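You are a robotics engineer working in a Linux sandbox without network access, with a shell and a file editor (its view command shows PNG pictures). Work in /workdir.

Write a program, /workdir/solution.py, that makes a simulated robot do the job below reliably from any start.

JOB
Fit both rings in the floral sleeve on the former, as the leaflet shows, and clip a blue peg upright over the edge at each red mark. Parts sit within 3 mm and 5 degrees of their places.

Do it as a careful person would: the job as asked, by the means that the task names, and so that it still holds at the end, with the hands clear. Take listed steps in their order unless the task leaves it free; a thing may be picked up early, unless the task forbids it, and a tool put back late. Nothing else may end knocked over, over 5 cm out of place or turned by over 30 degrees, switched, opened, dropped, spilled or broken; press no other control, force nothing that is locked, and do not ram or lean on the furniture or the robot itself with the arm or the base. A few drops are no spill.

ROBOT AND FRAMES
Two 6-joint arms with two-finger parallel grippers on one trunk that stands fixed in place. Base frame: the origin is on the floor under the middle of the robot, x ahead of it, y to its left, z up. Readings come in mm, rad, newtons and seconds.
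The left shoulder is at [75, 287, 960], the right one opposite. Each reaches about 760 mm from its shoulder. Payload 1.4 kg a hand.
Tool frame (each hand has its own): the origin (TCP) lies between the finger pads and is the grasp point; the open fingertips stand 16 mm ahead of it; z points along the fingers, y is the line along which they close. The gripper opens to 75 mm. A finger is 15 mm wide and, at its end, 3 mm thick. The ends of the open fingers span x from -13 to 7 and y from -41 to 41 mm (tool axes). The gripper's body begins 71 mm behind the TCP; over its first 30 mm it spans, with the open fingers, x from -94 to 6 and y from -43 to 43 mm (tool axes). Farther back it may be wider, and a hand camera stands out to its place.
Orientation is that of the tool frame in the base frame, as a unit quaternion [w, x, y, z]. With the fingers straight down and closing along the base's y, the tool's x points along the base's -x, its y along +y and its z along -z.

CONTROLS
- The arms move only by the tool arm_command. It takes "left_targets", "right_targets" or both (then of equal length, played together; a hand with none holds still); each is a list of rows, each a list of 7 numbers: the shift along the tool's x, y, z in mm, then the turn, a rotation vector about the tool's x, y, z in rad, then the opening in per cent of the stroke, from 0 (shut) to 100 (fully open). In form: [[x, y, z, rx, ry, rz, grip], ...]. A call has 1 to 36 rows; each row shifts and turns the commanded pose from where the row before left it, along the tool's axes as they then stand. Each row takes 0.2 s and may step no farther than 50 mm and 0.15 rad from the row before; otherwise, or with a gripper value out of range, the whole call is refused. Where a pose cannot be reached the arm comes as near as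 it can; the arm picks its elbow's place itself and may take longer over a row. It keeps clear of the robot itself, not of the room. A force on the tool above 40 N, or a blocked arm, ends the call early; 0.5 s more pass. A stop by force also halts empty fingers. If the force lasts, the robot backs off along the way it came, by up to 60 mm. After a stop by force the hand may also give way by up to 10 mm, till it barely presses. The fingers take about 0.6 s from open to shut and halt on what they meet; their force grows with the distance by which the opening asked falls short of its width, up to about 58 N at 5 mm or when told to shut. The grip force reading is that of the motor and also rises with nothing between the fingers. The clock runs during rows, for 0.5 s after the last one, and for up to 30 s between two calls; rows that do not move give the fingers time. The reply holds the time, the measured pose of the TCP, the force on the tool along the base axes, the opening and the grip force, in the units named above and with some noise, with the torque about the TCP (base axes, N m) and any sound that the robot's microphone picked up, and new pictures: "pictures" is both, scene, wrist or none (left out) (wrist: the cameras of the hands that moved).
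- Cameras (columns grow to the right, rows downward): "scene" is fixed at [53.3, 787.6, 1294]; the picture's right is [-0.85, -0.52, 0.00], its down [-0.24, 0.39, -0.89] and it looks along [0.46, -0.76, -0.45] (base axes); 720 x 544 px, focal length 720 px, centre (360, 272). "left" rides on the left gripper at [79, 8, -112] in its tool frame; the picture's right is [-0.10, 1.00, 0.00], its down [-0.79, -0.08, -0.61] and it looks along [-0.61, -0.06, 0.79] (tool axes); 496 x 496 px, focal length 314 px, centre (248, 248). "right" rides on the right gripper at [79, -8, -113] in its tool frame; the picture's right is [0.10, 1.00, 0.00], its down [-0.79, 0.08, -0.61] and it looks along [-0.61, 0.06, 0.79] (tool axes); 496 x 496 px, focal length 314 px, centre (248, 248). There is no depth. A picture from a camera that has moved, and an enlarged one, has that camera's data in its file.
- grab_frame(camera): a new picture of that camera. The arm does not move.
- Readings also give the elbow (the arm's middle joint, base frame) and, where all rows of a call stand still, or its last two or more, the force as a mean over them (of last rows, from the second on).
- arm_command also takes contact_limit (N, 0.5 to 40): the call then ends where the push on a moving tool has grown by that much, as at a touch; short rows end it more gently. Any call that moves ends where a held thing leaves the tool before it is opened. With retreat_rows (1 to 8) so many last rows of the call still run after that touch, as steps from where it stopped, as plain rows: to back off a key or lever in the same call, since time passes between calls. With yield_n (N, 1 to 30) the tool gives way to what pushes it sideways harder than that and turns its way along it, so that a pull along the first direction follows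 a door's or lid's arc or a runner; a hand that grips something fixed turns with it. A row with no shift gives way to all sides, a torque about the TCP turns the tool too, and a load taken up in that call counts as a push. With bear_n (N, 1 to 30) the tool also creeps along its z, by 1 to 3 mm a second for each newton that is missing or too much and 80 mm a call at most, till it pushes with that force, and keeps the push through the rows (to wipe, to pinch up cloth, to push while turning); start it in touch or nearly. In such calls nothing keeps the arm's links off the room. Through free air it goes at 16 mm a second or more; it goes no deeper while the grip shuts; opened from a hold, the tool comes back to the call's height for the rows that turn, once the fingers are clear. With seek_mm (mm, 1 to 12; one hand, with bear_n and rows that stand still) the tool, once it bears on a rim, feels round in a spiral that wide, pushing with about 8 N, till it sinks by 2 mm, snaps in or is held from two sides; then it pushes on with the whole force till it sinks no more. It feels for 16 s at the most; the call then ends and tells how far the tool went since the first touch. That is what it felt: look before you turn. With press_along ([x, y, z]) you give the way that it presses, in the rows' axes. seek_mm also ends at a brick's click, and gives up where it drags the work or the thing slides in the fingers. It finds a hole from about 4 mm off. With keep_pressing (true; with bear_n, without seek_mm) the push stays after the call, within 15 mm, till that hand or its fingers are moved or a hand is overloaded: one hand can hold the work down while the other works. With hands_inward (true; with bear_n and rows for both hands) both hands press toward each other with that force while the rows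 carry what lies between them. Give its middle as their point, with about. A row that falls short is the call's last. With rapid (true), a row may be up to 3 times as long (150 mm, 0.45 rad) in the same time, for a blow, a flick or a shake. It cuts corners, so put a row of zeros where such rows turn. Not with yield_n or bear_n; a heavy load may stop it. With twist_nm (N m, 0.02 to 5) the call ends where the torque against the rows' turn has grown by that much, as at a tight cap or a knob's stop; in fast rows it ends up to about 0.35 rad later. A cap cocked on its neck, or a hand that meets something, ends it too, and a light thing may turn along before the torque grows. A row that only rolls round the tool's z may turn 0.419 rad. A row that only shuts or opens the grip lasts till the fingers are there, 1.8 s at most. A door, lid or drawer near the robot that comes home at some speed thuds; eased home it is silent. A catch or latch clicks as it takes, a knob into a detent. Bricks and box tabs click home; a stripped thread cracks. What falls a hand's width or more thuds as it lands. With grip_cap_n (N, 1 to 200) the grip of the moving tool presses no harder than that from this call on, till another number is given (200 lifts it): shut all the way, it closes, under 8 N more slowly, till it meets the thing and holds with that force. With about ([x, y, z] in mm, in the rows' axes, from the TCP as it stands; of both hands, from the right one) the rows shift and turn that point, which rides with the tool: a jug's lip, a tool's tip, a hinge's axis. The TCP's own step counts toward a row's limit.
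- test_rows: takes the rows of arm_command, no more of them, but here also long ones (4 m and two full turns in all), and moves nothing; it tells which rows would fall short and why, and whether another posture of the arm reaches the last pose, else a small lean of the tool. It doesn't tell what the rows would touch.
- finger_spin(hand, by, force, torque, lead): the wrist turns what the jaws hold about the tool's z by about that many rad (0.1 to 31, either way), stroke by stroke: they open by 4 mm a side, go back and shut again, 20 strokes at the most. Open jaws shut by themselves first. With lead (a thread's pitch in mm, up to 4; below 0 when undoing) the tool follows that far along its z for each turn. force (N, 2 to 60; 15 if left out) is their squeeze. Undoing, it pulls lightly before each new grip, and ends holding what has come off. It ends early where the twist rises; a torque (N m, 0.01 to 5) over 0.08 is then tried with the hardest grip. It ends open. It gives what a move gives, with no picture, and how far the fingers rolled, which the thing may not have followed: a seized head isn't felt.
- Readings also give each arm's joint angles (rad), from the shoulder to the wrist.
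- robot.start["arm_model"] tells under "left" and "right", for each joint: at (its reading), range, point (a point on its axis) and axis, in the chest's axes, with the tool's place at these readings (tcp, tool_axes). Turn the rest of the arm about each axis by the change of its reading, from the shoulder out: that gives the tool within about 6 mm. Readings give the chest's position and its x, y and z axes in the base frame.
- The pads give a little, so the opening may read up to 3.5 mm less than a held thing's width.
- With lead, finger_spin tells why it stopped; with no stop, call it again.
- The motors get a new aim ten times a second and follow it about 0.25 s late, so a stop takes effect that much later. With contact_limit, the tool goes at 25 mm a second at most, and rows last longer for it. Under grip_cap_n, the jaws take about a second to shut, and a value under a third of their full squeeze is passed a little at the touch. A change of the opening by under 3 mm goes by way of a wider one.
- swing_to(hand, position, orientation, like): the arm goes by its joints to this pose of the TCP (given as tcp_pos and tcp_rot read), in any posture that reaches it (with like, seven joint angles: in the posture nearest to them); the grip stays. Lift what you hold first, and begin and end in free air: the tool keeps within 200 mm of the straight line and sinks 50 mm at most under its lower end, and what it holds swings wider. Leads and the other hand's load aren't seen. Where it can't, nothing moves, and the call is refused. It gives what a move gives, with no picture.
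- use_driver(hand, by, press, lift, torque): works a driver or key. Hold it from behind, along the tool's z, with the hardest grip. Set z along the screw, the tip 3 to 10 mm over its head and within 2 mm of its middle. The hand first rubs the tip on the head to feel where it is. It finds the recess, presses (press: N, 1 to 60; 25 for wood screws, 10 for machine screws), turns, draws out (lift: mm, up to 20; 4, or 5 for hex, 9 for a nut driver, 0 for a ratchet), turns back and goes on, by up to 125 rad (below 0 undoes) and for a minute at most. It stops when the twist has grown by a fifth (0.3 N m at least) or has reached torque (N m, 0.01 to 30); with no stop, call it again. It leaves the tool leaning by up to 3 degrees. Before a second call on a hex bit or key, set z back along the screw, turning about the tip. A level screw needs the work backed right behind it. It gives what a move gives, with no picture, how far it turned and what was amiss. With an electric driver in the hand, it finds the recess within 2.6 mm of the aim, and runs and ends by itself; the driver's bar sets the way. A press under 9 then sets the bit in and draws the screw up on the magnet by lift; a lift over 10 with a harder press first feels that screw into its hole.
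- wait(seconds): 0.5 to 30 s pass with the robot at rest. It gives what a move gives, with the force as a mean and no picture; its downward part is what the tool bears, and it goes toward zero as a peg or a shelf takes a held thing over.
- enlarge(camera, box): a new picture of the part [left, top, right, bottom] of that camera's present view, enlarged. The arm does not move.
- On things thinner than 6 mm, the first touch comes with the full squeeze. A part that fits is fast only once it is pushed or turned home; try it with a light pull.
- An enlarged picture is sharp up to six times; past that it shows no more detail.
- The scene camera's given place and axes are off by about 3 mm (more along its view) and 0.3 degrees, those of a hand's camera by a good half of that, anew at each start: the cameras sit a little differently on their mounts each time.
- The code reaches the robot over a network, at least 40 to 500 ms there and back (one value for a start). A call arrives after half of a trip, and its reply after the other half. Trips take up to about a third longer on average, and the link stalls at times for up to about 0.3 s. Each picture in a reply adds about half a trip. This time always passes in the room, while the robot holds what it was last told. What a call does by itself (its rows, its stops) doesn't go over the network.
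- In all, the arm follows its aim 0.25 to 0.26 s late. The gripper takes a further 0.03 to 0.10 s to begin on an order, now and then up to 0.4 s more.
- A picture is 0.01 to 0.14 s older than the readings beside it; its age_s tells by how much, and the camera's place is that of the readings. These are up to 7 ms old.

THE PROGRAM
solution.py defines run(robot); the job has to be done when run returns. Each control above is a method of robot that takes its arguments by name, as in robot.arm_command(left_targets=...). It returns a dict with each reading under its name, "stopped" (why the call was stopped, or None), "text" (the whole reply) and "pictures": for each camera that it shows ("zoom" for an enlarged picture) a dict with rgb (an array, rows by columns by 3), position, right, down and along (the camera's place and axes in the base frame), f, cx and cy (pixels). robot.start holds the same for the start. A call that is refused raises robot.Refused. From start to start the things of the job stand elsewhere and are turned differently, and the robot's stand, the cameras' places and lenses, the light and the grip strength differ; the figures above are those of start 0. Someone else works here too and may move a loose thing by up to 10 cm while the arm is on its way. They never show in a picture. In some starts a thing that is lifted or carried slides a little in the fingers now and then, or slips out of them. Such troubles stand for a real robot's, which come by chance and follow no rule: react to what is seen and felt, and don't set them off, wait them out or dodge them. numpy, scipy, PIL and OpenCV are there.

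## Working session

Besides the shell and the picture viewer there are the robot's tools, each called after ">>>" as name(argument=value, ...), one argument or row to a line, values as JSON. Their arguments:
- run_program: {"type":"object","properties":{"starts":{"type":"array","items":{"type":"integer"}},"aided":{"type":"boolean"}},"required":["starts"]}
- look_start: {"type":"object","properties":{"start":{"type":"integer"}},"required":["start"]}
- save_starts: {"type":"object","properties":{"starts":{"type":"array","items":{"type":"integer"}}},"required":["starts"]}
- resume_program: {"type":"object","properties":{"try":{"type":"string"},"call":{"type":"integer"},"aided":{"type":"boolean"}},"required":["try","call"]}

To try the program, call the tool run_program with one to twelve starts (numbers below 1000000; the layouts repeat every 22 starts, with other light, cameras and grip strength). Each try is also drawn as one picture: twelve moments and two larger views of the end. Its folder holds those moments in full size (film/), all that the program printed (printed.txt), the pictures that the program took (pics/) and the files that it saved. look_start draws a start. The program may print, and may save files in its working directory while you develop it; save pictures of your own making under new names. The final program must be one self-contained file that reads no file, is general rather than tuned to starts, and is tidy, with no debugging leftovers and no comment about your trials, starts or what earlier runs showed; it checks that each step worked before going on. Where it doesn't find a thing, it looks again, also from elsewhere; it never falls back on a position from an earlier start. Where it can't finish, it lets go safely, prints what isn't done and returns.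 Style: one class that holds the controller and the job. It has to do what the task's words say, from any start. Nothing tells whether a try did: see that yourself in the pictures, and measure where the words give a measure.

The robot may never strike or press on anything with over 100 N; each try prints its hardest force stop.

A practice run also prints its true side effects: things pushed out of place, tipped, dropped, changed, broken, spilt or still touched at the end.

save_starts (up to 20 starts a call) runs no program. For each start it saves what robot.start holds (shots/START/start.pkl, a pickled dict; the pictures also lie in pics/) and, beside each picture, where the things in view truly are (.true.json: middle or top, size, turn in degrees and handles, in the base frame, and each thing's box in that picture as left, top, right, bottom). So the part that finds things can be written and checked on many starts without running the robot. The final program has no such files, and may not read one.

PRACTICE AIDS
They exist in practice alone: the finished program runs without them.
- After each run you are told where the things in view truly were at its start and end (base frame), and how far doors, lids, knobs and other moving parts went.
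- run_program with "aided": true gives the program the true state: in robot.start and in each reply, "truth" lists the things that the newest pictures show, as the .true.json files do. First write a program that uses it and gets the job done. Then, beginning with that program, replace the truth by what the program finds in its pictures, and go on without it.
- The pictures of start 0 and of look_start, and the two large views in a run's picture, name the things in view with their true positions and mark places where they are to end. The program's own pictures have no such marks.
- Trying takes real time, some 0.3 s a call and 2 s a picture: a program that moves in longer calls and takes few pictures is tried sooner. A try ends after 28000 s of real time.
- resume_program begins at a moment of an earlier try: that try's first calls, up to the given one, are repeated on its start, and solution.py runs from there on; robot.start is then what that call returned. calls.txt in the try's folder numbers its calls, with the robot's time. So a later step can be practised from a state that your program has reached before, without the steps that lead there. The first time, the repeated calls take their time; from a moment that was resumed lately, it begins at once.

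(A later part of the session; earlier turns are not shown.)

```bash
cd /workdir && cat vis.py
```

```text
from types import SimpleNamespace as Rec

import cv2
import numpy as np
from scipy.linalg import block_diag
from scipy.spatial import ConvexHull
from scipy.spatial.transform import Rotation

cv2.setNumThreads(1)
DEG = np.pi / 180
X, Y, Z = np.eye(3)


# ---------------------------------------------------------------- poses (4 x 4 matrices)

def unit(v):
    return v / np.maximum(np.linalg.norm(v, axis=-1, keepdims=True), 1e-9)


def turn(vector):
    """Rotation matrix of a rotation vector."""
    x, y, z = vector
    angle = np.sqrt(x * x + y * y + z * z)
    if angle < 1e-9:
        return np.eye(3)
    k = np.array([[0, -z, y], [z, 0, -x], [-y, x, 0]]) / angle
    return np.eye(3) + np.sin(angle) * k + (1 - np.cos(angle)) * k @ k


def rotvec(matrix):
    return Rotation.from_matrix(matrix).as_rotvec()


def pose(position=(0, 0, 0), axes=None, yaw=0.0):
    out = np.eye(4)
    out[:3, :3] = turn(Z * yaw) if axes is None else axes
    out[:3, 3] = position
    return out


def inv(p):
    return pose(-p[:3, :3].T @ p[:3, 3], p[:3, :3].T)


def apply(p, points):
    return np.asarray(points, float) @ p[:3, :3].T + p[:3, 3]


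def nudge(p, step):
    """The pose shifted by step[:3] and turned by step[3:] about its origin, in the outer axes."""
    return pose(p[:3, 3] + step[:3], turn(step[3:]) @ p[:3, :3])


def offset(a, b):
    """The step that nudges pose b onto pose a."""
    return np.r_[a[:3, 3] - b[:3, 3], rotvec(a[:3, :3] @ b[:3, :3].T)]


def about(point, vector):
    """The motion that turns by a rotation vector about a point."""
    return pose(point) @ pose(axes=turn(vector)) @ pose(-np.asarray(point))


def raised(p, height):
    return pose(Z * height) @ p


def lean_of(p):
    return np.arccos(np.clip(p[2, 2], -1, 1))


def spoke(angle):
    return np.stack([np.cos(angle), np.sin(angle), np.zeros_like(angle)], -1)


def yaw_of(p):
    return bearing(p[:, 0])


def bearing(v):
    return np.arctan2(v[1], v[0])


def wrap(angle, period=2 * np.pi):
    return (angle + period / 2) % period - period / 2


def spread(shift, turn_deg):
    """Sizes of a step's six parts: mm for the shift, degrees for the turn."""
    return np.r_[np.broadcast_to(shift, 3), np.broadcast_to(turn_deg, 3) * DEG]


def doubt(shift, turn_deg):
    """Covariance of a pose with these standard deviations."""
    return np.diag(spread(shift, turn_deg) ** 2)


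def carry(lever):
    """Turns a step about one point into the same step about the point that lies that far from it."""
    out = np.eye(6)
    out[:3, 3:] = np.cross(lever, np.eye(3))
    return out


# ---------------------------------------------------------------- solids and their edges

ANY, WHITE, BLUE, RED, DARK = range(5)


def hull(corners, tint=ANY, pitch=4.0, drawn=True, creases=True, least=0):
    """A convex solid, with points along its edges: at least so many on each, however short."""
    corners = np.asarray(corners, float)
    shape = ConvexHull(corners)
    normals = shape.equations[:, :3]
    rows = []
    for a, simplex in enumerate(shape.simplices if drawn else []):
        for k, b in enumerate(shape.neighbors[a]):
            if a < b and normals[a] @ normals[b] < 0.9999:
                p, q = corners[np.delete(simplex, k)]
                length = np.linalg.norm(q - p)
                count = max(int(round(length / pitch)) if length > 4 else int(length > 2.4), least)
                rows += [np.r_[p + (q - p) * (i + 0.5) / count, (q - p) / length, normals[a], normals[b]]
                         for i in range(count)]
    edges = np.reshape(rows, (-1, 12))
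    return Rec(kind='hull', planes=np.unique(shape.equations.round(6), axis=0), tint=tint, edges=edges,
               creases=creases, cloud=np.r_[corners, edges[:, :3]])


def block(centre, size, place=None, **options):
    corners = np.array([[x, y, z] for x in (-.5, .5) for y in (-.5, .5) for z in (-.5, .5)]) * size + centre
    return hull(corners if place is None else apply(place, corners), **options)


def drum(low, high, radius, top_radius=None, hollow=False, tint=ANY, pitch=4.0):
    """An upright cylinder, cone or thin tube."""
    circle = radius * spoke(np.linspace(0, 2 * np.pi, int(radius), endpoint=False))
    return Rec(kind='drum', low=low, high=high, radius=radius, top_radius=top_radius or radius, hollow=hollow,
               tint=tint, pitch=pitch, cloud=np.concatenate([circle + Z * z for z in (low, (low + high) / 2, high)]))


def wire(points, tangents, tint=WHITE):
    return Rec(kind='wire', points=points, tangents=tangents, tint=tint, cloud=points)


def paint(points, tangents, tint=RED):
    """Ends of painted bands on a wire; the tangents point out of the paint."""
    return Rec(kind='paint', points=points, tangents=tangents, tint=tint, cloud=points)


def contour(start, end, outward, tint, pitch=1.5):
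    """A straight piece of outline that is always seen from the same side."""
    start, end = np.asarray(start, float), np.asarray(end, float)
    share = np.linspace(0.1, 0.9, int(np.linalg.norm(end - start) / pitch) + 1)[:, None]
    return Rec(kind='contour', tint=tint, cloud=np.array([start, end]),
               edges=np.c_[start + share * (end - start), 0 * share + unit(end - start), 0 * share + outward])


def outline(solid, eye):
    """Rows of point, tangent and outward direction (zero on a crease) of the edges that face the eye."""
    if solid.kind == 'contour':
        return solid.edges
    if solid.kind == 'hull':
        e = solid.edges
        sight = unit(eye - e[:, :3])
        a, b = (sight * e[:, 6:9]).sum(1), (sight * e[:, 9:]).sum(1)
        rim = np.minimum(a, b) < 0.05
        out = np.cross(e[:, 3:6], sight)
        out *= (np.sign((out * (e[:, 6:9] + e[:, 9:])).sum(1)) * rim)[:, None]
        sharp = ((e[:, 6:9] * e[:, 9:]).sum(1) < 0.8) & solid.creases
        return np.c_[e[:, :6], out][(np.maximum(a, b) > 0.05) & (rim | sharp)]
    if solid.kind in ('wire', 'paint'):
        p, t = solid.points, solid.tangents
        sight = unit(eye - p)
        across = unit(np.cross(t, sight))
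        if solid.kind == 'paint':
            return np.c_[p, across, t][np.abs((t * sight).sum(1)) < 0.85]
        return np.r_[np.c_[p + WIRE * across, t, across], np.c_[p - WIRE * across, t, -across]]
    angles = np.linspace(0, 2 * np.pi, int(2 * np.pi * solid.radius / solid.pitch), endpoint=False)
    out, along = spoke(angles), spoke(angles + np.pi / 2)
    rows = [np.c_[out * r + Z * z, along, 0 * out] for r, z in
            ((solid.radius, solid.low), (solid.top_radius, solid.high))]
    if solid.radius == solid.top_radius and np.hypot(*eye[:2]) > solid.radius:
        heights = np.arange(solid.low + 2, solid.high - 1, solid.pitch)[:, None]
        for side in (-1, 1):
            d = spoke(np.arctan2(eye[1], eye[0]) + side * np.arccos(solid.radius / np.hypot(*eye[:2])))
            rows.append(np.c_[d * solid.radius + heights * Z, 0 * heights + Z, 0 * heights + d])
    return np.concatenate(rows)


def blocks(solid, eye, points):
    """Which of the points the solid hides from the eye."""
    ray = points - eye
    end = 1 - 0.8 / np.linalg.norm(ray, axis=1)
    if solid.kind == 'hull':
        height = solid.planes[:, :3] @ eye + solid.planes[:, 3] + 0.15
        rate = ray @ solid.planes[:, :3].T
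        cut = -height / np.where(np.abs(rate) < 1e-9, 1e-9, rate)
        enter = np.where(rate <= -1e-9, cut, 0).max(1).clip(0)
        return enter < np.minimum(np.where(rate > -1e-9, cut, 1).min(1), end)
    if solid.kind != 'drum':
        return np.zeros(len(points), bool)
    radius = min(solid.radius, solid.top_radius) - 0.3
    a, b = (ray[:, :2] ** 2).sum(1) + 1e-9, ray[:, :2] @ eye[:2]
    square = b * b - a * (eye[:2] @ eye[:2] - radius ** 2)
    cuts = (np.sqrt(square.clip(0))[:, None] * [-1, 1] - b[:, None]) / a[:, None]
    if solid.hollow:
        z = eye[2] + cuts * ray[:, 2:]
        hit = (z > solid.low + 0.3) & (z < solid.high - 0.3) & (cuts > 0) & (cuts < end[:, None] - 0.01)
        return (square > 0) & hit.any(1)
    ends = np.sort((np.array([solid.low + 0.2, solid.high - 0.2]) - eye[2]) / (ray[:, 2:] + 1e-9), axis=1)
    enter, leave = np.maximum(cuts[:, 0], ends[:, 0]).clip(0), np.minimum(cuts[:, 1], ends[:, 1])
    return (square > 0) & (enter < np.minimum(leave, end))


WIRE = 1.5


# ---------------------------------------------------------------- pictures

def make_view(picture):
    """A picture with its camera's pose and the channels in which edges are sought."""
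    axes = Rotation.from_matrix(np.column_stack([picture[k] for k in ('right', 'down', 'along')])).as_matrix()
    rgb = np.asarray(picture['rgb'])
    r, g, b = np.log(cv2.GaussianBlur(rgb.astype(np.float32), (0, 0), 0.7) + 20).transpose(2, 0, 1)
    channels = np.dstack([(r + g + b) / 3, 3 * (r - g), 1.5 * (g - b)])
    return Rec(rgb=rgb, channels=channels, pose=pose(picture['position'], axes), f=float(picture['f']),
               centre=np.array([picture['cx'], picture['cy']], float) - 0.5, size=np.array(rgb.shape[1::-1]), maps={})


# Each tint's signal, as a mix of the channels: it is higher inside the thing than beside it.
SIGNAL = np.array([[0, 0, 0], [0.8, -0.15, -0.4], [0, -0.25, -0.5], [0, 0.3, 0], [-0.6, 0, 0]])


def blue_patches(view):
    """The pixels of the blue patches in a picture, largest first."""
    blue = (view.channels[..., 1] / 3 + view.channels[..., 2] / 1.5 < -0.4) & (view.channels[..., 2] < -0.15)
    labels = cv2.connectedComponents(cv2.dilate(blue.astype(np.uint8), np.ones((25, 25))))[1] * blue
    sizes = np.bincount(labels[blue])
    return [np.argwhere(labels == k)[:, ::-1] for k in np.argsort(-sizes)[:4] if sizes[k] > 60]


def cast(view, camera, pixels, height):
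    """Where the pixels' rays reach that height."""
    rays = np.c_[(pixels - view.centre) / view.f, np.ones(len(pixels))] @ camera[:3, :3].T
    return camera[:3, 3] + rays * (height - camera[2, 3]) / np.minimum(rays[:, 2:], -1e-3)


def project(view, camera, points):
    local = apply(inv(camera), points)
    return view.centre + view.f * local[..., :2] / local[..., 2:].clip(1e-3)


def thing(solids, place, unsure=0.0, slack=0.0):
    """A rigid set of solids with its pose, that pose's covariance and what is added to it between two looks."""
    cloud = np.concatenate([s.cloud for s in solids])
    middle = (cloud.min(0) + cloud.max(0)) / 2
    return Rec(solids=solids, pose=place, doubt=np.zeros((6, 6)) + unsure, slack=slack, cloud=cloud, middle=middle,
               radius=np.linalg.norm(cloud - middle, axis=1).max() + 2, seen=0, share=0.0)


def moved(item, place, unsure=None):
    return Rec(**{**vars(item), 'pose': place, 'doubt': item.doubt if unsure is None else unsure})


def reframed(item, frame):
    """The thing, given in that frame, in the frame's outer axes."""
    both = block_diag(frame[:3, :3], frame[:3, :3])
    return moved(item, frame @ item.pose, both @ item.doubt @ both.T)


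def gap(a, b, enough=30.0):
    """The least distance between two things, roughly and up to enough; below zero where they overlap."""
    gaps = [enough]
    if np.linalg.norm(apply(a.pose, a.middle) - apply(b.pose, b.middle)) > a.radius + b.radius + enough:
        return enough
    for item, points in ((a, apply(inv(a.pose) @ b.pose, b.cloud)), (b, apply(inv(b.pose) @ a.pose, a.cloud))):
        points = points[((points > item.cloud.min(0) - enough) & (points < item.cloud.max(0) + enough)).all(1)]
        for s in item.solids if len(points) else []:
            if s.kind == 'hull':
                gaps.append((s.planes[:, :3] @ points.T + s.planes[:, 3:]).max(0).min())
            elif s.kind == 'drum':
                out = np.hypot(points[:, 0], points[:, 1]) - s.radius
                gaps.append(np.max([np.abs(out) if s.hollow else out, s.low - points[:, 2], points[:, 2] - s.high], 0).min())
    return min(gaps)


def in_view(view, camera, item, margin=0.0):
    local = apply(inv(camera) @ item.pose, item.middle)
    low, high = -view.centre / view.f, (view.size - view.centre) / view.f
    outside = np.r_[(low * local[2] - local[:2]) / np.hypot(1, low), (local[:2] - high * local[2]) / np.hypot(1, high)]
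    return outside.max() < item.radius + margin


def hidden(item, solids, eye, points):
    """Which of the points lie behind these solids of the thing."""
    out = np.zeros(len(points), bool)
    if solids and len(points):
        back = inv(item.pose)
        eye, points = apply(back, eye), apply(back, points)
        near = np.linalg.norm(np.cross(unit(points - eye), item.middle - eye), axis=1) < item.radius
        if near.any():
            out[near] = np.any([blocks(s, eye, points[near]) for s in solids], 0)
    return out


def visible_edges(view, camera, things, screens):
    """Rows of point, tangent, outward direction, tint and owner of the edges in sight, but for blue on blue."""
    eye = camera[:3, 3]
    rows = [np.zeros((0, 11))]
    for index, item in enumerate(things):
        local_eye, axes = apply(inv(item.pose), eye), item.pose[:3, :3].T
        for solid in item.solids:
            e = outline(solid, local_eye)
            rows.append(np.c_[apply(item.pose, e[:, :3]), e[:, 3:6] @ axes, e[:, 6:] @ axes,
                              np.tile([solid.tint, index], (len(e), 1))])
    e = np.concatenate(rows)
    pixel = project(view, camera, e[:, :3])
    e = e[((pixel > 3) & (pixel < view.size - 4)).all(1) & ((e[:, :3] - eye) @ camera[:3, 2] > 25)]
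    for item in list(screens) + list(things):
        e = e[~hidden(item, item.solids, eye, e[:, :3])]
        blue = np.flatnonzero(e[:, 9] == BLUE)
        behind = eye + 5 * (e[blue, :3] + 1.3 * unit(e[blue, 6:9]) - eye)
        e = np.delete(e, blue[hidden(item, [s for s in item.solids if s.tint == BLUE], eye, behind)], 0)
    return e


def pictured(view, camera, e, motions):
    """Those edges in the picture, after each owner's motion."""
    owner = e[:, 10].astype(int)
    motions = np.reshape(motions, (-1, 4, 4))[owner]
    point, tangent, outward = (e[:, :9].reshape(-1, 3, 3) @ motions[:, :3, :3].transpose(0, 2, 1)).transpose(1, 0, 2)
    point = point + motions[:, :3, 3]
    pixel = project(view, camera, point)
    normal = unit(project(view, camera, point + 0.1 * tangent) - pixel)[:, ::-1] * [1, -1]
    side = np.sign(((project(view, camera, point + 0.1 * outward) - pixel) * normal).sum(1)) * outward.any(1)
    return Rec(point=point, pixel=pixel, normal=normal * np.where(side < 0, -1, 1)[:, None], owner=owner,
               tint=(e[:, 9] * (side != 0)).astype(int))


def pixel_rates(view, camera, edges, things, scale):
    """How the pixels move with the unknowns, which the scale turns into steps of the camera and of each thing."""
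    local = apply(inv(camera), edges.point)
    by_point = np.zeros((len(local), 2, 3))
    by_point[:, 0, 0] = by_point[:, 1, 1] = 1
    by_point[:, :, 2] = -local[:, :2] / local[:, 2:]
    by_point = by_point @ camera[:3, :3].T * (view.f / local[:, 2])[:, None, None]

    def rates(origin):
        return np.concatenate([by_point, np.cross((edges.point - origin)[:, None], by_point)], 2)

    origins = np.reshape([item.pose[:3, 3] for item in things], (-1, 3))[edges.owner]
    scale = scale.reshape(len(things) + 1, 6, -1)
    return rates(origins) @ scale[edges.owner + 1] - rates(camera[:3, 3]) @ scale[0]


def edge_strength(slope, tint):
    """Strength of an edge from the channels' slope along the outward normal."""
    signed = -(slope * SIGNAL[tint]).sum(-1)
    return np.where(tint == ANY, np.sqrt((slope ** 2).sum(-1)), signed.clip(0))


def edge_candidates(view, edges, reach, count=4):
    """The strongest edges along each normal: their distances in pixels, and their weights."""
    steps = np.arange(-reach - 1, reach + 1.01, 0.5)
    along = edges.normal[:, ::-1] * [1, -1]
    profile = 0
    for side in (-1.2, 0, 1.2):
        grid = (edges.pixel + side * along)[:, None] + steps[:, None] * edges.normal[:, None]
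        profile = profile + cv2.remap(view.channels, grid.astype(np.float32), None, cv2.INTER_LINEAR,
                                      borderMode=cv2.BORDER_REPLICATE) / 3
    strength = edge_strength(profile[:, 2:] - profile[:, :-2], edges.tint[:, None])
    before, here, after = strength[:, :-2], strength[:, 1:-1], strength[:, 2:]
    peaks = np.where((here > before) & (here >= after) & (here > 0.012), here, 0)
    where = steps[2:-2] + 0.25 * (after - before) / np.maximum(2 * here - before - after, 1e-6)
    best = np.argsort(-peaks, axis=1)[:, :count]
    peaks = np.take_along_axis(peaks, best, 1)
    return np.take_along_axis(where, best, 1).clip(-reach, reach), peaks / (peaks + 0.06)


def response_map(view, shrink, tint):
    """For each of 16 normal directions, a coarse map of how strong an edge of that tint lies nearby."""
    if (shrink, tint) not in view.maps:
        channels = cv2.resize(view.channels, None, fx=2 / shrink, fy=2 / shrink, interpolation=cv2.INTER_AREA)
        du, dv = (cv2.Sobel(channels, cv2.CV_32F, *order) / 8 for order in ((1, 0), (0, 1)))
        if tint == ANY:
            uu, uv, vv = (du * du).sum(2), (du * dv).sum(2), (dv * dv).sum(2)
            strength, angle = np.sqrt(uu + vv), np.arctan2(2 * uv, uu - vv) / 2
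        else:
            u, v = -du @ SIGNAL[tint].astype(np.float32), -dv @ SIGNAL[tint].astype(np.float32)
            strength, angle = np.hypot(u, v), np.arctan2(v, u)
        strength = strength ** 2 / (strength ** 2 + (0.03 if tint == ANY else 0.06) ** 2)
        maps, cos, sin = [], np.cos(angle), np.sin(angle)
        for k in range(8 if tint == ANY else 16):
            match = cv2.addWeighted(cos, np.cos(k * np.pi / 8), sin, np.sin(k * np.pi / 8), 0)
            match = np.square(np.square(np.square(match if tint == ANY else match.clip(0))))
            near = cv2.dilate(strength * match, np.ones((3, 3)))
            near = cv2.resize(near - 0.7 * cv2.blur(near, (15, 15)), None, fx=0.5, fy=0.5, interpolation=cv2.INTER_AREA)
            maps.append(np.pad(cv2.GaussianBlur(near, (0, 0), 0.7), 1))
        view.maps[shrink, tint] = np.array(maps * (16 // len(maps)))
    return view.maps[shrink, tint]


def coarse_steps(view, edges, rates, keep=4):
    """Searches a grid of steps (in standard deviations) for those that lay the edges on the picture's."""
    chosen = np.flatnonzero(edges.tint != RED)
    chosen = chosen[np.linspace(0, len(chosen) - 1, min(len(chosen), 300)).astype(int)]
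    flat = rates[chosen].reshape(-1, rates.shape[2])
    _, sizes, ways = np.linalg.svd(flat / np.sqrt(len(chosen)), full_matrices=False)
    sizes, ways = sizes[:6].clip(1e-6), ways[:6]
    bins = np.round(np.arctan2(edges.normal[chosen, 1], edges.normal[chosen, 0]) / (np.pi / 8)).astype(int) % 16
    tints, which = np.unique(edges.tint[chosen], return_inverse=True)
    steps, span = np.zeros((1, ways.shape[1])), 2.6 * sizes
    for shrink in (8, 4, 2):
        pitch = 0.9 * shrink
        if shrink > 2 and np.prod(2 * np.round(span / (pitch / 2)) + 1) * len(steps) < 6000:
            continue
        maps = np.array([response_map(view, shrink, tint) for tint in tints])
        counts = np.round(span / pitch)
        while np.prod(2 * counts + 1) * len(steps) > 30000:
            counts[np.flatnonzero(counts)[-1]] -= 1
        grid = np.stack(np.meshgrid(*[np.arange(-n, n + 1) for n in counts]), -1).reshape(-1, len(counts))
        steps = (steps[:, None] + grid * pitch / sizes @ ways).reshape(-1, steps.shape[1])
        to_cells = (np.dstack([rates[chosen], edges.pixel[chosen] + 0.5 + shrink]) / shrink).transpose(1, 2, 0).astype(np.float32)
        scores, layers = [], ((16 * which + bins) * maps[0, 0].size).astype(np.int32)
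        for part in np.array_split(steps, len(steps) // 2000 + 1):
            u, v = ((np.c_[part, np.ones(len(part))].astype(np.float32) @ way).astype(np.int32).clip(0, size - 1)
                    for way, size in zip(to_cells, maps.shape[:1:-1]))
            scores.append(maps.take(layers + v * maps.shape[3] + u).mean(1) - 0.003 * (part ** 2).sum(1))
        scores = np.concatenate(scores)
        best = []
        for _ in range(keep if shrink == 2 else 4 * keep):
            best.append(steps[scores.argmax()])
            scores[np.linalg.norm((steps - best[-1]) @ ways.T * sizes, axis=1) < 1.5 * pitch] = -9
        steps, span = np.array(best), np.minimum(2.6 * sizes, 0.6 * pitch)
    return np.unique(steps, axis=0)


def fit(view, camera, things, screens=()):
    """Lays the things' edges on the picture, moving the camera and the things as far as their doubts allow.

    Screens only hide; those in camera.screens ride with the camera. Returns the camera and the things as
    found, each thing with the number of its edge points in sight and the share of them that lies on an edge.
    """
    present = [i for i, item in enumerate(things) if in_view(view, camera.pose, item, 30)]
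    bodies = [camera] + [things[i] for i in present]
    roots = [vectors * np.sqrt(values.clip(0)) for values, vectors in (np.linalg.eigh(b.doubt) for b in bodies)]
    scale = block_diag(*[root[:, np.abs(root).max(0) > 1e-5] for root in roots])

    def placed(step):
        return [moved(b, nudge(b.pose, m)) for b, m in zip(bodies, (scale @ step).reshape(-1, 6))]

    def in_sight(step):
        eye, *items = placed(step)
        hiding = [moved(s, eye.pose @ s.pose) for s in camera.screens] + list(screens)
        return visible_edges(view, eye.pose, items, hiding), [inv(item.pose) for item in items]

    def linearise(step, sight):
        eye, *items = placed(step)
        edges = pictured(view, eye.pose, sight[0], [item.pose @ back for item, back in zip(items, sight[1])])
        return edges, pixel_rates(view, eye.pose, edges, items, scale)

    def refine(step, sight, reaches):
        out = Rec(step=step, score=-1.0, system=np.eye(len(step)), edges=None)
        for reach in reaches:
            edges, rates = linearise(step, sight)
            if len(rates) < 8:
                break
            rates = np.einsum('ni,nij->nj', edges.normal, rates)
            where, weight = edge_candidates(view, edges, reach)
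            change = np.zeros_like(step)
            for width in np.geomspace(reach / 2, max(reach / 6, 0.55), 8):
                miss = where - (rates @ change)[:, None]
                belief = weight * np.exp(-0.5 * (miss / width) ** 2)
                belief /= belief.sum(1, keepdims=True) + 0.12
                system = rates.T @ (rates * belief.sum(1)[:, None]) / (2 * width) ** 2 + np.eye(len(step))
                change = np.linalg.solve(system, rates.T @ (belief * where).sum(1) / (2 * width) ** 2 - step)
            step = step + change
            edges.hit = (weight * (np.abs(where - (rates @ change)[:, None]) < 1.3)).max(1) > 0.2
            out = Rec(step=step, score=(belief.sum() - 0.25 * step @ step) / len(belief), system=system, edges=edges)
        return out

    starts = [np.zeros(scale.shape[1])]
    expected = in_sight(starts[0])
    first, first_rates = linearise(starts[0], expected)
    if len(first_rates) >= 8 and np.percentile(np.sqrt((first_rates ** 2).sum((1, 2))), 90) > 3:
        starts += list(coarse_steps(view, first, first_rates))
    best = max((refine(step, expected, (6.0, 3.0)) for step in starts), key=lambda r: r.score)
    best = refine(best.step, in_sight(best.step), (3.0, 2.0))
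    doubts = scale @ np.linalg.inv(best.system) @ scale.T
    found = placed(best.step)
    result = [moved(item, item.pose) for item in things]
    for item in result:
        item.seen, item.share = 0, 0.0
    for k, body in enumerate(found):
        body.doubt = doubts[6 * k:6 * k + 6, 6 * k:6 * k + 6]
        if k:
            hits = [] if best.edges is None else best.edges.hit[best.edges.owner == k - 1]
            body.seen, body.share = len(hits), np.sum(hits) / max(len(hits), 1)
            result[present[k - 1]] = body
    return Rec(camera=found[0], things=result, score=best.score, edges=best.edges)
```

```bash
cd /workdir && cat arm.py kit.py
```

```text
from vis import *

JOINTS = [0, 1, 3, 4, 5, 6]


def tool_axes(heading, tilt, roll=0.0):
    """Fingers leaning by tilt from straight down toward heading, closing level when roll is zero."""
    return turn(Z * heading) @ turn(Y * (np.pi - tilt)) @ turn(Z * roll)


def make_chain(start, hand):
    model = start['arm_model'][hand]
    chest = pose(start['chest position'], Rotation.from_matrix(np.array(start['chest axes']).T).as_matrix())
    tool = pose(model['tcp'], Rotation.from_matrix(np.array(model['tool_axes']).T).as_matrix())
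    chain = Rec(at=np.array(model['at'])[JOINTS], limits=np.array(model['range'])[JOINTS], tool=chest @ tool,
                points=apply(chest, np.array(model['point'])[JOINTS]),
                axes=unit(np.array(model['axis'])[JOINTS]) @ chest[:3, :3].T)
    return chain


def forward(chain, q):
    """The tool's pose and its Jacobian at these joint angles."""
    moved, points, axes = np.eye(4), [], []
    for point, axis, angle in zip(chain.points, chain.axes, q - chain.at):
        points.append(moved[:3, :3] @ point + moved[:3, 3])
        axes.append(moved[:3, :3] @ axis)
        spin = turn(axis * angle)
        moved = moved @ pose(point - spin @ point, spin)
    tool = moved @ chain.tool
    return tool, np.r_[np.cross(axes, tool[:3, 3] - np.array(points)).T, np.transpose(axes)]


def arm_shape(chain, tool, lengths=None):
    """Joint angles, up to each joint's sign and zero, that put the tool there, and the reach to spare."""
    wrist = apply(tool, chain.wrist)
    heading = np.arctan2(*(wrist - chain.points[0])[1::-1])
    out, side = spoke(heading), spoke(heading + np.pi / 2)
    z = tool[:3, 2]
    pitch, swing = np.arctan2(z[2], z @ out), np.arcsin(np.clip(z @ side, -1, 1))
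    hinge = np.cos(pitch) * Z - np.sin(pitch) * out
    roll = np.arctan2(tool[:3, 1] @ hinge, -tool[:3, 0] @ hinge)
    upper, fore, link, shoulder = chain.lengths
    x = (wrist - chain.points[0]) @ out - shoulder - link * np.cos(pitch)
    y = wrist[2] - chain.points[1][2] - link * np.sin(pitch)
    span = np.hypot(x, y)
    rise = np.arctan2(y, x) + np.arccos(np.clip((upper ** 2 + span ** 2 - fore ** 2) / (2 * upper * span), -1, 1))
    fall = np.arctan2(y - upper * np.sin(rise), x - upper * np.cos(rise))
    return np.array([heading, rise, fall - rise, wrap(pitch - fall), swing, roll]), upper + fore - span


def calibrate_chain(chain):
    p, a = chain.points, chain.axes
    wrist = p[4] + a[4] * ((p[5] - p[4]) @ a[4])
    chain.wrist = apply(inv(chain.tool), wrist)
    chain.lengths = [np.linalg.norm(v) for v in (p[2] - p[1], p[3] - p[2], wrist - p[3], (p[1] - p[0])[:2])]
    shape = arm_shape(chain, chain.tool)[0]
    chain.signs = np.sign(arm_shape(chain, forward(chain, chain.at + 0.02)[0])[0] - shape)
    chain.zero = chain.at - chain.signs * shape
    return chain


def inverse(chain, tool):
    """Joint angles for the pose, the reach to spare (mm) and the least room to a joint limit (rad)."""
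    shape, spare = arm_shape(chain, tool)
    q = chain.zero + chain.signs * shape
    return q, spare, np.minimum(q - chain.limits[:, 0], chain.limits[:, 1] - q).min()
from arm import *
from itertools import product

# ---------------------------------------------------------------- the kit
# The board's frame lies on its top face, in the middle of the former's nest. Lengths are in mm.

RING = 71.5                      # radius of both rings, to the middle of the wire
SLEEVE, SLEEVE_HEIGHT = 75.0, 110.0
LEDGE, STEP_TOP, POST_TOP = 22.0, 30.0, 135.2
RIM = LEDGE + SLEEVE_HEIGHT
HUB, HUB_TOP = 20.0, 12.5
MARKS = (20 + 40 * np.arange(9)) * DEG
PLAIN_REST, SLEEVE_REST, SPOKED_REST = np.array([[-105, 345, 15.5], [0, 190, 0], [-5, -240, 15.5]])
PEG_SLOTS = [np.array([-175.2, -136.0 - 31 * k, 57.0]) for k in range(9)]
PEG_JAW, PEG_HANDLE = 40.0, 33.0               # from the pivot to either end
PEG_ON_RAIL, PEG_CLIPPED, PEG_OPEN = np.array([9.7, 11, 14.7]) * DEG    # angles between its halves
PEG_RISE = 25.0                                # from the clipped edge up to the pivot
RAIL_END = -400.0                              # the last place for a peg along the rail
POST_WIDTH = 17.5
SEAT = 130.4                                   # height of the spoked ring's wire in the notches
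HOME = {'plain': LEDGE + 1.5, 'sleeve': LEDGE, 'spoked': SEAT}    # heights at which the parts lie on the former
CORNER = np.array([6.5, 0, 16.0])              # the lowest point of leaning fingers, in the tool's frame


def board_solids():
    solids = [block([-55, 0, -6], [320, 860, 12], pitch=10), block([-177.3, -260, 16], [4.2, 300, 32], pitch=8)]
    solids += [block([94, 0, 3], [10, 39.6, 6], pose(yaw=k * np.pi / 2)) for k in range(4)]
    for side in (-1, 1):
        solids += [block([x, y + 35 * side, 6.8], [159.6, 7.8, 13.6], pitch=6) for x, y, _ in (PLAIN_REST, SPOKED_REST)]
        solids.append(block([-177.8, -260 + 154 * side, 20], [19.6, 7.6, 40], pitch=3))
    return solids


def former_solids():
    solids = [drum(0, LEDGE - 1.2, 87.9), drum(LEDGE, STEP_TOP, 69, 66.2)]
    for k in range(3):
        place = pose(yaw=k * 120 * DEG)
        solids.append(block([42, 0, 76.5], [9.4, POST_WIDTH, 93], place))
        for side in (-1, 1):
            horn = [(0, 123), (0, 128), (7.1, POST_TOP), (8.75, POST_TOP), (8.75, 123)]
            solids.append(hull(apply(place, [[x, side * y, z] for y, z in horn for x in (37.3, 46.7)]), pitch=3))
    return solids


def ring_solids(spoked):
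    """A ring about the middle of its wire; the spoked one has a hub and red marks."""
    angles = np.arange(0, 360, 2.5) * DEG
    if not spoked:
        return [wire(RING * spoke(angles), spoke(angles + np.pi / 2))]
    angles = angles[np.abs(wrap(angles - MARKS[0], 40 * DEG)) > 5.5 * DEG]
    solids = [wire(RING * spoke(angles), spoke(angles + np.pi / 2)), drum(-1.5, HUB_TOP, HUB, pitch=3)]
    for side in (-1, 1):
        solids.append(paint(RING * spoke(MARKS + side * 4.3 * DEG), side * spoke(MARKS + np.pi / 2)))
    radii = np.arange(23, 69, 3.0)[:, None]
    solids += [wire(radii * way, 0 * radii + way) for way in spoke(np.arange(3) * 120 * DEG)]
    return solids


def sleeve_solids():
    """The sleeve about the middle of its lower edge."""
    return [drum(0, SLEEVE_HEIGHT, SLEEVE - 0.2, hollow=True, pitch=3)]


def peg_solids(gape):
    """A peg about its pivot: z up along the line between its halves, x across them."""
    half = [(0.2, 5 - PEG_JAW), (3.1, 0.4 - PEG_JAW), (4.7, 0.4 - PEG_JAW), (6, 3 - PEG_JAW), (6, PEG_HANDLE),
            (4.2, PEG_HANDLE), (0.2, 0)]
    corners = np.array([[x, y, z] for x, z in half for y in (-4.5, 4.5)]) @ turn(Y * -gape / 2).T
    return [hull(corners * [side, 1, 1], BLUE, 4.0, creases=False, least=3) for side in (-1, 1)]


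def racked_peg(slot):
    return pose(PEG_SLOTS[slot], turn(Y * PEG_ON_RAIL / 2))


def hand_body(width, mount):
    """The fingers, the gripper, the wrist and the camera on its stalk as solids, in the tool's frame."""
    stalk = np.array([[-44, 0, -123], apply(mount, -12.5 * Z)])[:, None] + list(product((0,), (-6, 6), (-6, 6)))
    solids = [block((-44, 0, -86), (100, 86, 30), pitch=10), block((-44, 0, -170), (76, 76, 140), pitch=15),
              block(-12.5 * Z, (25, 25, 25), mount, pitch=8), hull(stalk.reshape(-1, 3), pitch=15)]
    tip = list(product((6.5, -10), (0, 4), (16,)))
    neck = list(product((6.5, -31), (0, 8), (-10,)))
    root = list(product((12, -66), (0, 22), (-58,))) + list(product((6,), (0, 22), (-71,)))
    for side in (-1, 1):
        for part in (tip + neck, neck + root):
            solids.append(hull((np.array(part) + Y * width / 2) * [1, side, 1], pitch=10))
    return solids


def hand_solids(width):
    """What a hand hides from a camera, in the tool's frame."""
    solids = [block([-42, 0, -82], [106, 130, 62], drawn=False), block([-44, 0, -200], [70, 70, 180], drawn=False)]
    tip = [(4.5, -1, 16.5), (-9, -1, 16.5), (4.5, 5.5, 16.5), (-9, 5.5, 16.5)]
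    neck = [(6.5, -1, -10), (-31, -1, -10), (6.5, 8.5, -10), (-31, 8.5, -10)]
    root = [(13, -1, -58), (-66, -1, -58), (13, 23, -58), (-66, 23, -58)]
    for side in (-1, 1):
        for part in (tip + neck, neck + root):
            solids.append(hull([[x, side * (width / 2 + y), z] for x, y, z in part], drawn=False))
    return solids


def finger_contours(width):
    """The fingers' outline as their own camera sees it, in the tool's frame."""
    pieces = [((-9.8, 0.6, 13.4), (-22.8, 0.85, -1.6), -Y), ((-22.8, 0.85, -1.6), (-45, 1.65, -31.8), -Y),
              ((3.2, 5.1, 13.4), (5.2, 7.1, -7.6), Y), ((6.2, 7.7, -13.6), (10.2, 17, -46.6), Y),
              ((3.2, -0.2, 14.9), (-8.8, 0.4, 14.9), Z - Y)]
    return [contour((a + Y * width / 2) * mirror, (b + Y * width / 2) * mirror, out * mirror, DARK)
            for a, b, out in pieces for mirror in ([1, 1, 1], [1, -1, 1])]


def pinch(point, heading, tilt):
    """The tool's pose with the fingers' lowest corner at the point."""
    return pose(point, tool_axes(heading, tilt)) @ pose(-CORNER)


def rim_pinch(radius, height, depth, heading, tilt):
    """A pinch across a round edge, that deep, with the edge's middle to the left of the fingers."""
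    ahead = depth * (1 / np.tan(max(84 * DEG - tilt, 0.2)) - 1 / np.tan(max(tilt, 0.5))) / 2
    point = radius * spoke(heading - np.pi / 2) + ahead * spoke(heading) + Z * (height - depth)
    return pinch(point, heading, tilt)


def peg_pinch(heading, tilt):
    """A pinch on a peg's handles, so high that the fingers pass over the next peg on the rail."""
    return pinch(Z * np.clip(34.5 - 26.5 / np.tan(tilt), 19, 23), heading, tilt)


def post_pinch(angle, tilt):
    """A pinch on the sides of the post at that bearing, with the fingers clear of the spoked ring."""
    radius = 31 + 13 * np.cos(tilt)
    return pinch(radius * spoke(angle) + Z * (RIM - min(14, (68 - radius) / np.tan(tilt) - 5.5)), angle + np.pi, tilt)
```

```bash
cd /workdir && cat core.py
```

```text
from kit import *

HANDS = ('left', 'right')
STROKE = 75.0
FRICTION = np.array([3.4, 17, 8, 9.5, 5, 5.3]) * 1e-3    # how far each joint trails its command, rad
SOFT_STEP = np.array([2, 1.5, 6, 9, 2.5, 2]) * 1e-3      # a joint trails less in steps smaller than this, rad
PLAY = np.array([4, 1, 1, 1, 2, 2]) * 1e-3               # half the play between motor and link, rad
LOST = np.array([2.6, 0, 0, 0, 0, 0]) * 1e-3             # how much of that a link is first taken to lag by, rad
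BOARD_HEIGHT = 750.0                                     # a first guess at a table top; the pictures correct it
NAMES = {'plain': 'plain ring', 'sleeve': 'sleeve', 'spoked': 'spoked ring', 'post': 'post'}


class Trouble(Exception):
    """A step did not work."""


def other(hand):
    return HANDS[hand == 'left']


def found(item, share=0.7, count=25):
    return item.seen >= count and item.share >= share


class Job:
    def __init__(self, robot):
        self.robot = robot
        self.readings = dict(robot.start)
        self.board = np.eye(4)
        self.world = {}
        self.racked, self.clipped, self.fitted = set(range(9)), {}, set()
        self.turning = 0                       # a turn of the former that has not been measured yet
        self.arms = {}
        for hand in HANDS:
            chain = calibrate_chain(make_chain(robot.start, hand))
            self.arms[hand] = Rec(chain=chain, q=chain.at, aim=chain.at, sag=np.zeros(6),
                                  play=np.zeros(6), travel=np.zeros(6), grip=100.0,
                                  sightings=[], bodies={}, held=None, load=None, lens=make_view(robot.start['pictures'][hand]))
        self.note(robot.start)
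        for arm in self.arms.values():
            arm.mount = inv(forward(arm.chain, arm.q)[0]) @ arm.lens.pose

    # ------------------------------------------------------------ readings and their errors

    def note(self, reply):
        """Takes in a reply; the joint readings are sharpened with the tool's finer position."""
        self.readings.update(reply)
        for hand, arm in self.arms.items():
            q = np.array(self.readings[hand + '_joint angles'])[JOINTS]
            w, x, y, z = self.readings[hand + '_tcp_rot']
            read = pose(self.readings[hand + '_tcp_pos'], Rotation.from_quat([x, y, z, w]).as_matrix())
            tool, jacobian = forward(arm.chain, q)
            weight = 1 / spread(0.12, 0.05)
            a = jacobian * weight[:, None]
            q = q + np.linalg.solve(a.T @ a + np.eye(6) / 0.5e-3 ** 2, a.T @ (offset(read, tool) * weight))
            change = q - arm.q
            arm.play = np.clip(arm.play + change / PLAY, -1, 1)
            arm.travel = arm.travel + np.where(np.abs(change) > 0.8e-3, np.abs(change), 0)
            arm.q = q
        return reply

    def width(self, hand):
        return self.readings[hand + '_grip_width']

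    def posture(self, hand, q, play=None):
        """The tool's pose as read (board frame), and the terms in which the reading's error is modelled."""
        arm = self.arms[hand]
        play = arm.play if play is None else play
        tool, jacobian = forward(arm.chain, q - LOST * play)
        base = carry(tool[:3, 3] - arm.chain.points[0])
        own = np.kron(np.eye(2), tool[:3, :3])
        load = (carry(tool[:3, :3] @ [-44, 0, -120]) @ jacobian)[2] / 500
        terms = np.c_[jacobian * 2.5 * DEG, base * spread(15, 2), own * spread(3, 1), jacobian * load * DEG,
                      jacobian * (q - arm.chain.at) * 0.7 * DEG, jacobian * (PLAY - LOST) * play]
        to_board = np.kron(np.eye(2), self.board[:3, :3].T)
        return Rec(q=q, pose=inv(self.board) @ tool, terms=to_board @ terms, jacobian=to_board @ jacobian,
                   travel=arm.travel + np.abs(q - arm.q))

    @staticmethod
    def stacked(postures):
        return Rec(**{key: np.array([vars(p)[key] for p in postures]) for key in ('q', 'terms', 'jacobian', 'travel')})

    @staticmethod
    def kinship(a, b):
        """Covariance of the reading errors between two stacks of postures."""
        near = np.exp(-0.5 * ((a.q[:, None] - b.q) ** 2).sum(2) / 0.6 ** 2)
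        recent = np.exp(-np.abs(a.travel[:, None] - b.travel) / 0.02) * (0.3 * PLAY) ** 2
        out = (a.jacobian[:, None] * recent[:, :, None]) @ b.jacobian.transpose(0, 2, 1)
        out = (out + near[:, :, None, None] * doubt(1.5, 0.3)).transpose(0, 2, 1, 3).reshape(6 * len(a.q), -1)
        return out + a.terms.reshape(len(out), -1) @ b.terms.reshape(6 * len(b.q), -1).T

    def learn(self, hand, tool, point, unsure):
        """Adds a sighting of where the tool truly is, with the covariance that it has about that point."""
        arm = self.arms[hand]
        here = self.posture(hand, arm.q)
        lever = carry(tool[:3, 3] - point)
        here.error, here.doubt = offset(tool, here.pose), lever @ unsure @ lever.T + doubt(0.1, 0.03)
        if len(arm.sightings) >= 40:
            qs = np.array([s.q for s in arm.sightings] + [arm.q])
            gaps = np.linalg.norm(qs[:, None] - qs, axis=2) + np.tril(np.full((len(qs),) * 2, 99.0))
            del arm.sightings[gaps.min(1)[:-4].argmin()]
        arm.sightings.append(here)
        arm.stack = self.stacked(arm.sightings)
        arm.precision = np.linalg.inv(self.kinship(arm.stack, arm.stack) + block_diag(*[s.doubt for s in arm.sightings]))
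        arm.weights = arm.precision @ np.concatenate([s.error for s in arm.sightings])

    def truly(self, hand, here):
        arm = self.arms[hand]
        return nudge(here.pose, self.kinship(self.stacked([here]), arm.stack) @ arm.weights) if arm.sightings else here.pose

    def tool(self, hand):
        """The tool's true pose in the board's frame."""
        return self.truly(hand, self.posture(hand, self.arms[hand].q))

    def tool_doubt(self, hand, point):
        """The covariance of the tool's pose, about that point."""
        arm = self.arms[hand]
        here = self.posture(hand, arm.q)
        unsure = self.kinship(self.stacked([here]), self.stacked([here]))
        if arm.sightings:
            link = self.kinship(self.stacked([here]), arm.stack)
            unsure = unsure - link @ arm.precision @ link.T
        lever = carry(point - self.truly(hand, here)[:3, 3])
        return lever @ unsure @ lever.T

    def solve(self, hand, goal, rounds=2):
        """Joint readings at which the tool truly stands at the goal, with the reach and joint room to spare."""
        chain = self.arms[hand].chain
        read = goal
        for _ in range(rounds):
            here = self.posture(hand, inverse(chain, self.board @ read)[0], np.zeros(6))
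            read = goal @ inv(self.truly(hand, here)) @ here.pose
        return inverse(chain, self.board @ read)

    # ------------------------------------------------------------ planning

    def shoulder(self, hand):
        return apply(inv(self.board), self.arms[hand].chain.points[0])

    def reach(self, hand, *goals):
        """The reach that the arm has to spare at the hardest of the goals; a near joint limit counts too."""
        return min(min(spare, 200 * room) for _, spare, room in (self.solve(hand, goal, 1) for goal in goals))

    def best_tilt(self, hand, goals, low, high):
        """The tilt (from low to high degrees) that suits the goals which a function of it gives, with its cost."""
        options = []
        for tilt in np.arange(low, high + 0.1, 2.0):
            spare = self.reach(hand, *goals(tilt * DEG))
            cost = tilt + 2 * max(tilt - 62, 0) + 2 * max(26 - spare, 0) + 1000 * (spare < 6)
            options.append(Rec(tilt=tilt * DEG, cost=cost))
            if spare > 26:
                break
        return min(options, key=lambda option: option.cost)

    def lifted(self, hand, goal, height):
        """The goal raised by that height; drawn in and turned to point away from the shoulder if the arm needs it."""
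        back = unit((self.shoulder(hand) - goal[:3, 3]) * [1, 1, 0])
        swing = np.clip(wrap(bearing(-back) + np.pi / 2 - bearing(goal[:3, 1])), *np.array([-0.4, 0.4]) * height * DEG)
        options = []
        for ease in np.linspace(0, 1, 9):
            option = pose(goal[:3, 3] + height * (Z + ease * back), turn(Z * ease * swing) @ goal[:3, :3])
            options.append((self.reach(hand, option), option))
            if options[-1][0] > 10:
                break
        return max(options, key=lambda option: option[0])[1]

    def leaned(self, hand, goal, pivot):
        """The goal, with the fingers tipped up about the pivot no more than the arm's reach asks for."""
        for extra in np.arange(0, 20, 1.0) * DEG:
            result = about(pivot, -goal[:3, 1] * extra) @ goal
            if self.reach(hand, result) > 7:
                return result
        raise Trouble('a place is out of reach')

    def clearance(self, hand, tool, width, *touched):
        """How near the hand and its load come there to the table and to what they are not meant to touch."""
        arm, width = self.arms[hand], round(width)
        if width not in arm.bodies:
            arm.bodies[width] = thing(hand_body(width, arm.mount), np.eye(4))
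        riding = [moved(item, tool @ item.pose) for item in (arm.bodies[width], arm.load) if item]
        return min([apply(a.pose, a.cloud)[:, 2].min() + 12 for a in riding]
                   + [gap(a, b) for a in riding for name, b in self.world.items() if name not in touched])

    def vantage(self, hand, target, aside=0.0, distance=330.0, dip=40 * DEG):
        """A pose from which the hand's camera sees the target below its fingers, as near to that as the arm allows."""
        for ease, stretch in product(np.linspace(0, 1, 11), (80, -100)):
            heading, slope = bearing(target - self.shoulder(hand)) + aside * (1 - ease / 2), dip * (1 - ease / 2)
            axes = tool_axes(heading, 70 * DEG - slope)
            eye = target + (distance + stretch * ease) * (np.sin(slope) * Z - np.cos(slope) * spoke(heading))
            goal = pose(eye - axes @ self.arms[hand].mount[:3, 3], axes)
            if self.reach(hand, goal) > 20:
                return goal
        raise Trouble('there is no place to look from')

    # ------------------------------------------------------------ moving

    def play(self, hand, aims, **options):
        """Commands these joint angles in turn, with a row or more for each."""
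        arm = self.arms[hand]
        aims, last, rows = list(aims), forward(arm.chain, arm.aim)[0], []
        while aims:
            here = forward(arm.chain, aims[0])[0]
            step = inv(last) @ here
            row = np.r_[step[:3, 3], rotvec(step[:3, :3]), arm.grip]
            if np.linalg.norm(row[:3]) > 49 or np.linalg.norm(row[3:6]) > 0.148:
                aims.insert(0, (arm.aim + aims[0]) / 2)
            else:
                rows.append(row.tolist())
                last, arm.aim = here, aims.pop(0)
        for first in range(0, len(rows), 36):
            reply = self.note(self.robot.arm_command(**{hand + '_targets': rows[first:first + 36]}, **options))
            self.debug_send(hand, len(rows))
            if reply['stopped']:
                self.debug('STOP', reply['text'])
                self.swing(hand, arm.q)
                raise Trouble(f'the {hand} arm was stopped: {reply["stopped"]}')

    def swing(self, hand, q):
        """Goes to these joint angles by swing_to, which also fixes what the arm is commanded to."""
        arm = self.arms[hand]
        goal = forward(arm.chain, q)[0]
        x, y, z, w = Rotation.from_matrix(goal[:3, :3]).as_quat()
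        self.note(self.robot.swing_to(hand=hand, position=goal[:3, 3].tolist(), orientation=[w, x, y, z],
                                      like=np.insert(q, 2, 0.0).tolist()))
        arm.aim = q

    def follow(self, hand, way_points, pace):
        """Runs through joint way points, leading each joint by its friction; pace is mm a row."""
        arm = self.arms[hand]
        self.debug_go(hand, way_points)
        last, steps = arm.q, []
        for q in way_points:
            count = int(np.linalg.norm((forward(arm.chain, q)[1] @ (q - last))[:3]) / pace * 0.9) + 1
            steps += list(np.linspace(last, q, count + 1)[1:])
            last = q
        lead = arm.sag + FRICTION * np.tanh(np.diff([arm.q] + steps, axis=0) / SOFT_STEP)
        self.play(hand, np.clip(steps + lead, *arm.chain.limits.T))

    def straight(self, hand, last, *goals):
        """Joint way points along straight lines from a pose through the goals."""
        way_points = []
        for goal in goals:
            step = offset(goal, last)
            count = int(max(np.linalg.norm(step[:3]) / 42, np.linalg.norm(step[3:]) / 0.125)) + 1
            way_points += [self.solve(hand, nudge(last, step * (k + 1) / count))[0] for k in range(count)]
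            last = goal
        return way_points

    def go(self, hand, *goals, pace=42.0):
        """Moves along straight lines through the goals."""
        self.follow(hand, self.straight(hand, self.tool(hand), *goals), pace)

    def travel(self, hand, goal):
        """Goes up, across and down to the goal, so high that the hand and its load clear everything."""
        start, width = self.tool(hand), self.arms[hand].grip * STROKE / 100
        for height in np.arange(min(start[2, 3], goal[2, 3]), 460, 20):
            up, down = (self.lifted(hand, end, max(height - end[2, 3], 0)) for end in (start, goal))
            step = offset(down, up)
            count = int(np.linalg.norm(step[:3]) / 30 + np.linalg.norm(step[3:]) / 0.3) + 2
            across = np.linspace(self.solve(hand, up)[0], self.solve(hand, down)[0], count)
            if all(self.clearance(hand, self.truly(hand, self.posture(hand, q)), width) > 15 for q in across):
                way_points = self.straight(hand, start, up) + list(across[1:]) + self.straight(hand, down, goal)
                return self.follow(hand, way_points, 45.0)
        raise Trouble('there is no free way')

    def rise(self, hand, height, pace=12.0):
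        """Moves straight up or down with the three joints that work in the arm's upright plane."""
        arm = self.arms[hand]
        tool = self.tool(hand)
        heights = np.linspace(0, height, int(abs(height) / pace) + 2)
        qs = np.array([self.solve(hand, raised(tool, h))[0] for h in heights])
        self.follow(hand, arm.q + (qs[1:] - qs[0]) * [0, 1, 1, 1, 0, 0], pace)

    def settle(self, hand, goal, within, point=(0, 0, 0), axes=np.eye(3), tries=5):
        """Brings a point of the tool to its goal by small moves; within is a spread along the axes.

        The shoulder's lift is the roughest joint, so it is left still where the others can do the work.
        """
        arm = self.arms[hand]
        scale = np.kron(np.eye(2), axes.T) / within[:, None]

        def error_after(change):
            tool = self.truly(hand, self.posture(hand, arm.q + change, np.clip(arm.play + change / PLAY, -1, 1)))
            return scale @ offset(goal @ pose(point), tool @ pose(point))

        for attempt in range(tries + 1):
            change = np.zeros(6)
            error = error_after(change)
            if np.abs(error).max() < 1 or attempt == tries:
                self.debug_settled(hand, attempt, error * within)
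                return
            rates = scale @ carry(self.tool(hand)[:3, :3] @ point) @ self.posture(hand, arm.q).jacobian
            options = []
            for lift in (0, 1):
                a = rates * [1, lift, 1, 1, 1, 1]
                gain = np.linalg.solve(a.T @ a + np.eye(6) / 0.1 ** 2, a.T)
                options.append((((error - a @ gain @ error) ** 2).sum() + 0.3 * ((a[:, 1] * 3e-3) ** 2).sum(), gain))
            gain = min(options, key=lambda option: option[0])[1]
            for _ in range(6):
                change = change + 0.8 * gain @ error_after(change)
            aim = arm.q + change
            self.follow(hand, [aim], pace=8.0)
            arm.sag = np.clip(arm.sag + 0.3 * np.clip(aim - arm.q, -0.01, 0.01), -0.02, 0.02)
            self.debug_settle(hand, error, change, change + arm.q - aim)

    def set_grip(self, hand, width, **options):
        arm = self.arms[hand]
        arm.grip = 100 * width / STROKE
        self.play(hand, [arm.aim], **options)

    # ------------------------------------------------------------ looking

    def snap(self, hand, point=None, size=None):
        """A new picture of that hand's camera; with a point, enlarged to show that size around it."""
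        if point is None:
            return make_view(self.note(self.robot.grab_frame(camera=hand))['pictures'][hand])
        arm = self.arms[hand]
        camera = self.tool(hand) @ arm.mount
        half = np.clip(arm.lens.f * size / 2 / apply(inv(camera), point)[2], arm.lens.size.min() / 12, arm.lens.size.min() / 2)
        middle = np.clip(project(arm.lens, camera, point), half, arm.lens.size - half)
        box = [int(n) for n in np.r_[middle - half, middle + half]]
        return make_view(self.note(self.robot.enlarge(camera=hand, box=box))['pictures']['zoom'])

    def camera(self, hand):
        """That hand's camera as expected, with what rides in front of it."""
        arm = self.arms[hand]
        place = self.tool(hand) @ arm.mount
        screens = [thing(hand_solids(self.width(hand)), np.eye(4))] + [arm.load] * (arm.held is not None)
        return Rec(pose=place, doubt=self.tool_doubt(hand, place[:3, 3]) + doubt(0.5, 0.15),
                   screens=[reframed(s, inv(arm.mount)) for s in screens])

    def carried(self, hand):
        """What that hand holds, in the board's frame."""
        return reframed(self.arms[hand].load, self.tool(hand))

    def match(self, hand, view, camera, things):
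        """Fits the named things to a picture; the other things only hide."""
        screens = [item for name, item in self.world.items() if name not in things]
        screens.append(thing(hand_solids(self.width(other(hand)) + 2), self.tool(other(hand))))
        if self.arms[other(hand)].held is not None and 'load' not in things:
            screens.append(self.carried(other(hand)))
        result = fit(view, camera, list(things.values()), screens)
        result.things = dict(zip(things, result.things))
        return result

    def look(self, hand, point=None, size=None, view=None):
        """Takes a picture and learns from it where the hands, the things and what is held truly are."""
        arm = self.arms[hand]
        view = view or self.snap(hand, point, size)
        things = {name: moved(item, item.pose, item.doubt + item.slack) for name, item in self.world.items()}
        result = self.match(hand, view, self.camera(hand), things)
        self.debug_look(hand, view, result)
        result.view, result.good = view, result.score > 0.42
        if result.good:
            self.learn(hand, result.camera.pose @ inv(arm.mount), result.camera.pose[:3, 3], result.camera.doubt)
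        for name, item in result.things.items():
            if result.good and found(item, 0.55):
                self.world[name] = item
            else:
                self.world[name].seen, self.world[name].share = item.seen, item.share * result.good
        result.camera.doubt = np.zeros((6, 6))
        result.camera.screens = result.camera.screens[:1]
        for holder in HANDS:
            if self.arms[holder].held is not None and (result.good or holder == hand):
                self.track(holder, hand, result)
        return result

    def track(self, holder, hand, result):
        """Finds what a hand holds in a picture, and shares out the news between the hand's pose and its hold."""
        arm = self.arms[holder]
        load = self.carried(holder)
        if holder == hand:
            camera, stray = moved(result.camera, self.tool(hand) @ arm.mount), 0
        else:
            camera, stray = result.camera, self.tool_doubt(holder, load.pose[:3, 3]) + doubt(0.2, 0.1)
        lever = carry(load.pose[:3, 3] - apply(self.tool(holder), CORNER))
        best = None
        for slid in (load.slack, lever @ doubt(3.5, 6) @ lever.T):
            outcome = self.match(hand, result.view, camera, {'load': moved(load, load.pose, load.doubt + slid + stray)})
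            if best is None or outcome.score > best.score + 0.08:
                best, hold = outcome, load.doubt + slid
                self.debug_slid(slid is not load.slack)
            if found(best.things['load'], 0.88):
                break
        self.debug_look(hand, result.view, best, load)
        seen = best.things['load']
        if found(seen, 0.55):
            if holder != hand:
                self.learn(holder, seen.pose @ inv(arm.load.pose), seen.pose[:3, 3], seen.doubt + hold)
                gain = hold @ np.linalg.inv(hold + stray)
                seen.doubt = hold - gain @ (hold + stray - seen.doubt) @ gain.T
            arm.load = reframed(seen, inv(self.tool(holder)))
        arm.load.seen, arm.load.share = seen.seen, seen.share

    def calibrate_camera(self, hand, view):
        """Finds where the camera sits on its mount from the open fingers in its picture."""
        arm = self.arms[hand]
        camera = Rec(pose=arm.mount, doubt=doubt(2.5, 0), screens=[])
        result = fit(view, camera, [thing(finger_contours(self.width(hand)), np.eye(4))])
        self.debug('mount', hand, result.camera.pose[:3, 3], arm.mount[:3, 3], result.score)
        if found(result.things[0]):
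            arm.mount = result.camera.pose
        return found(result.things[0])
```

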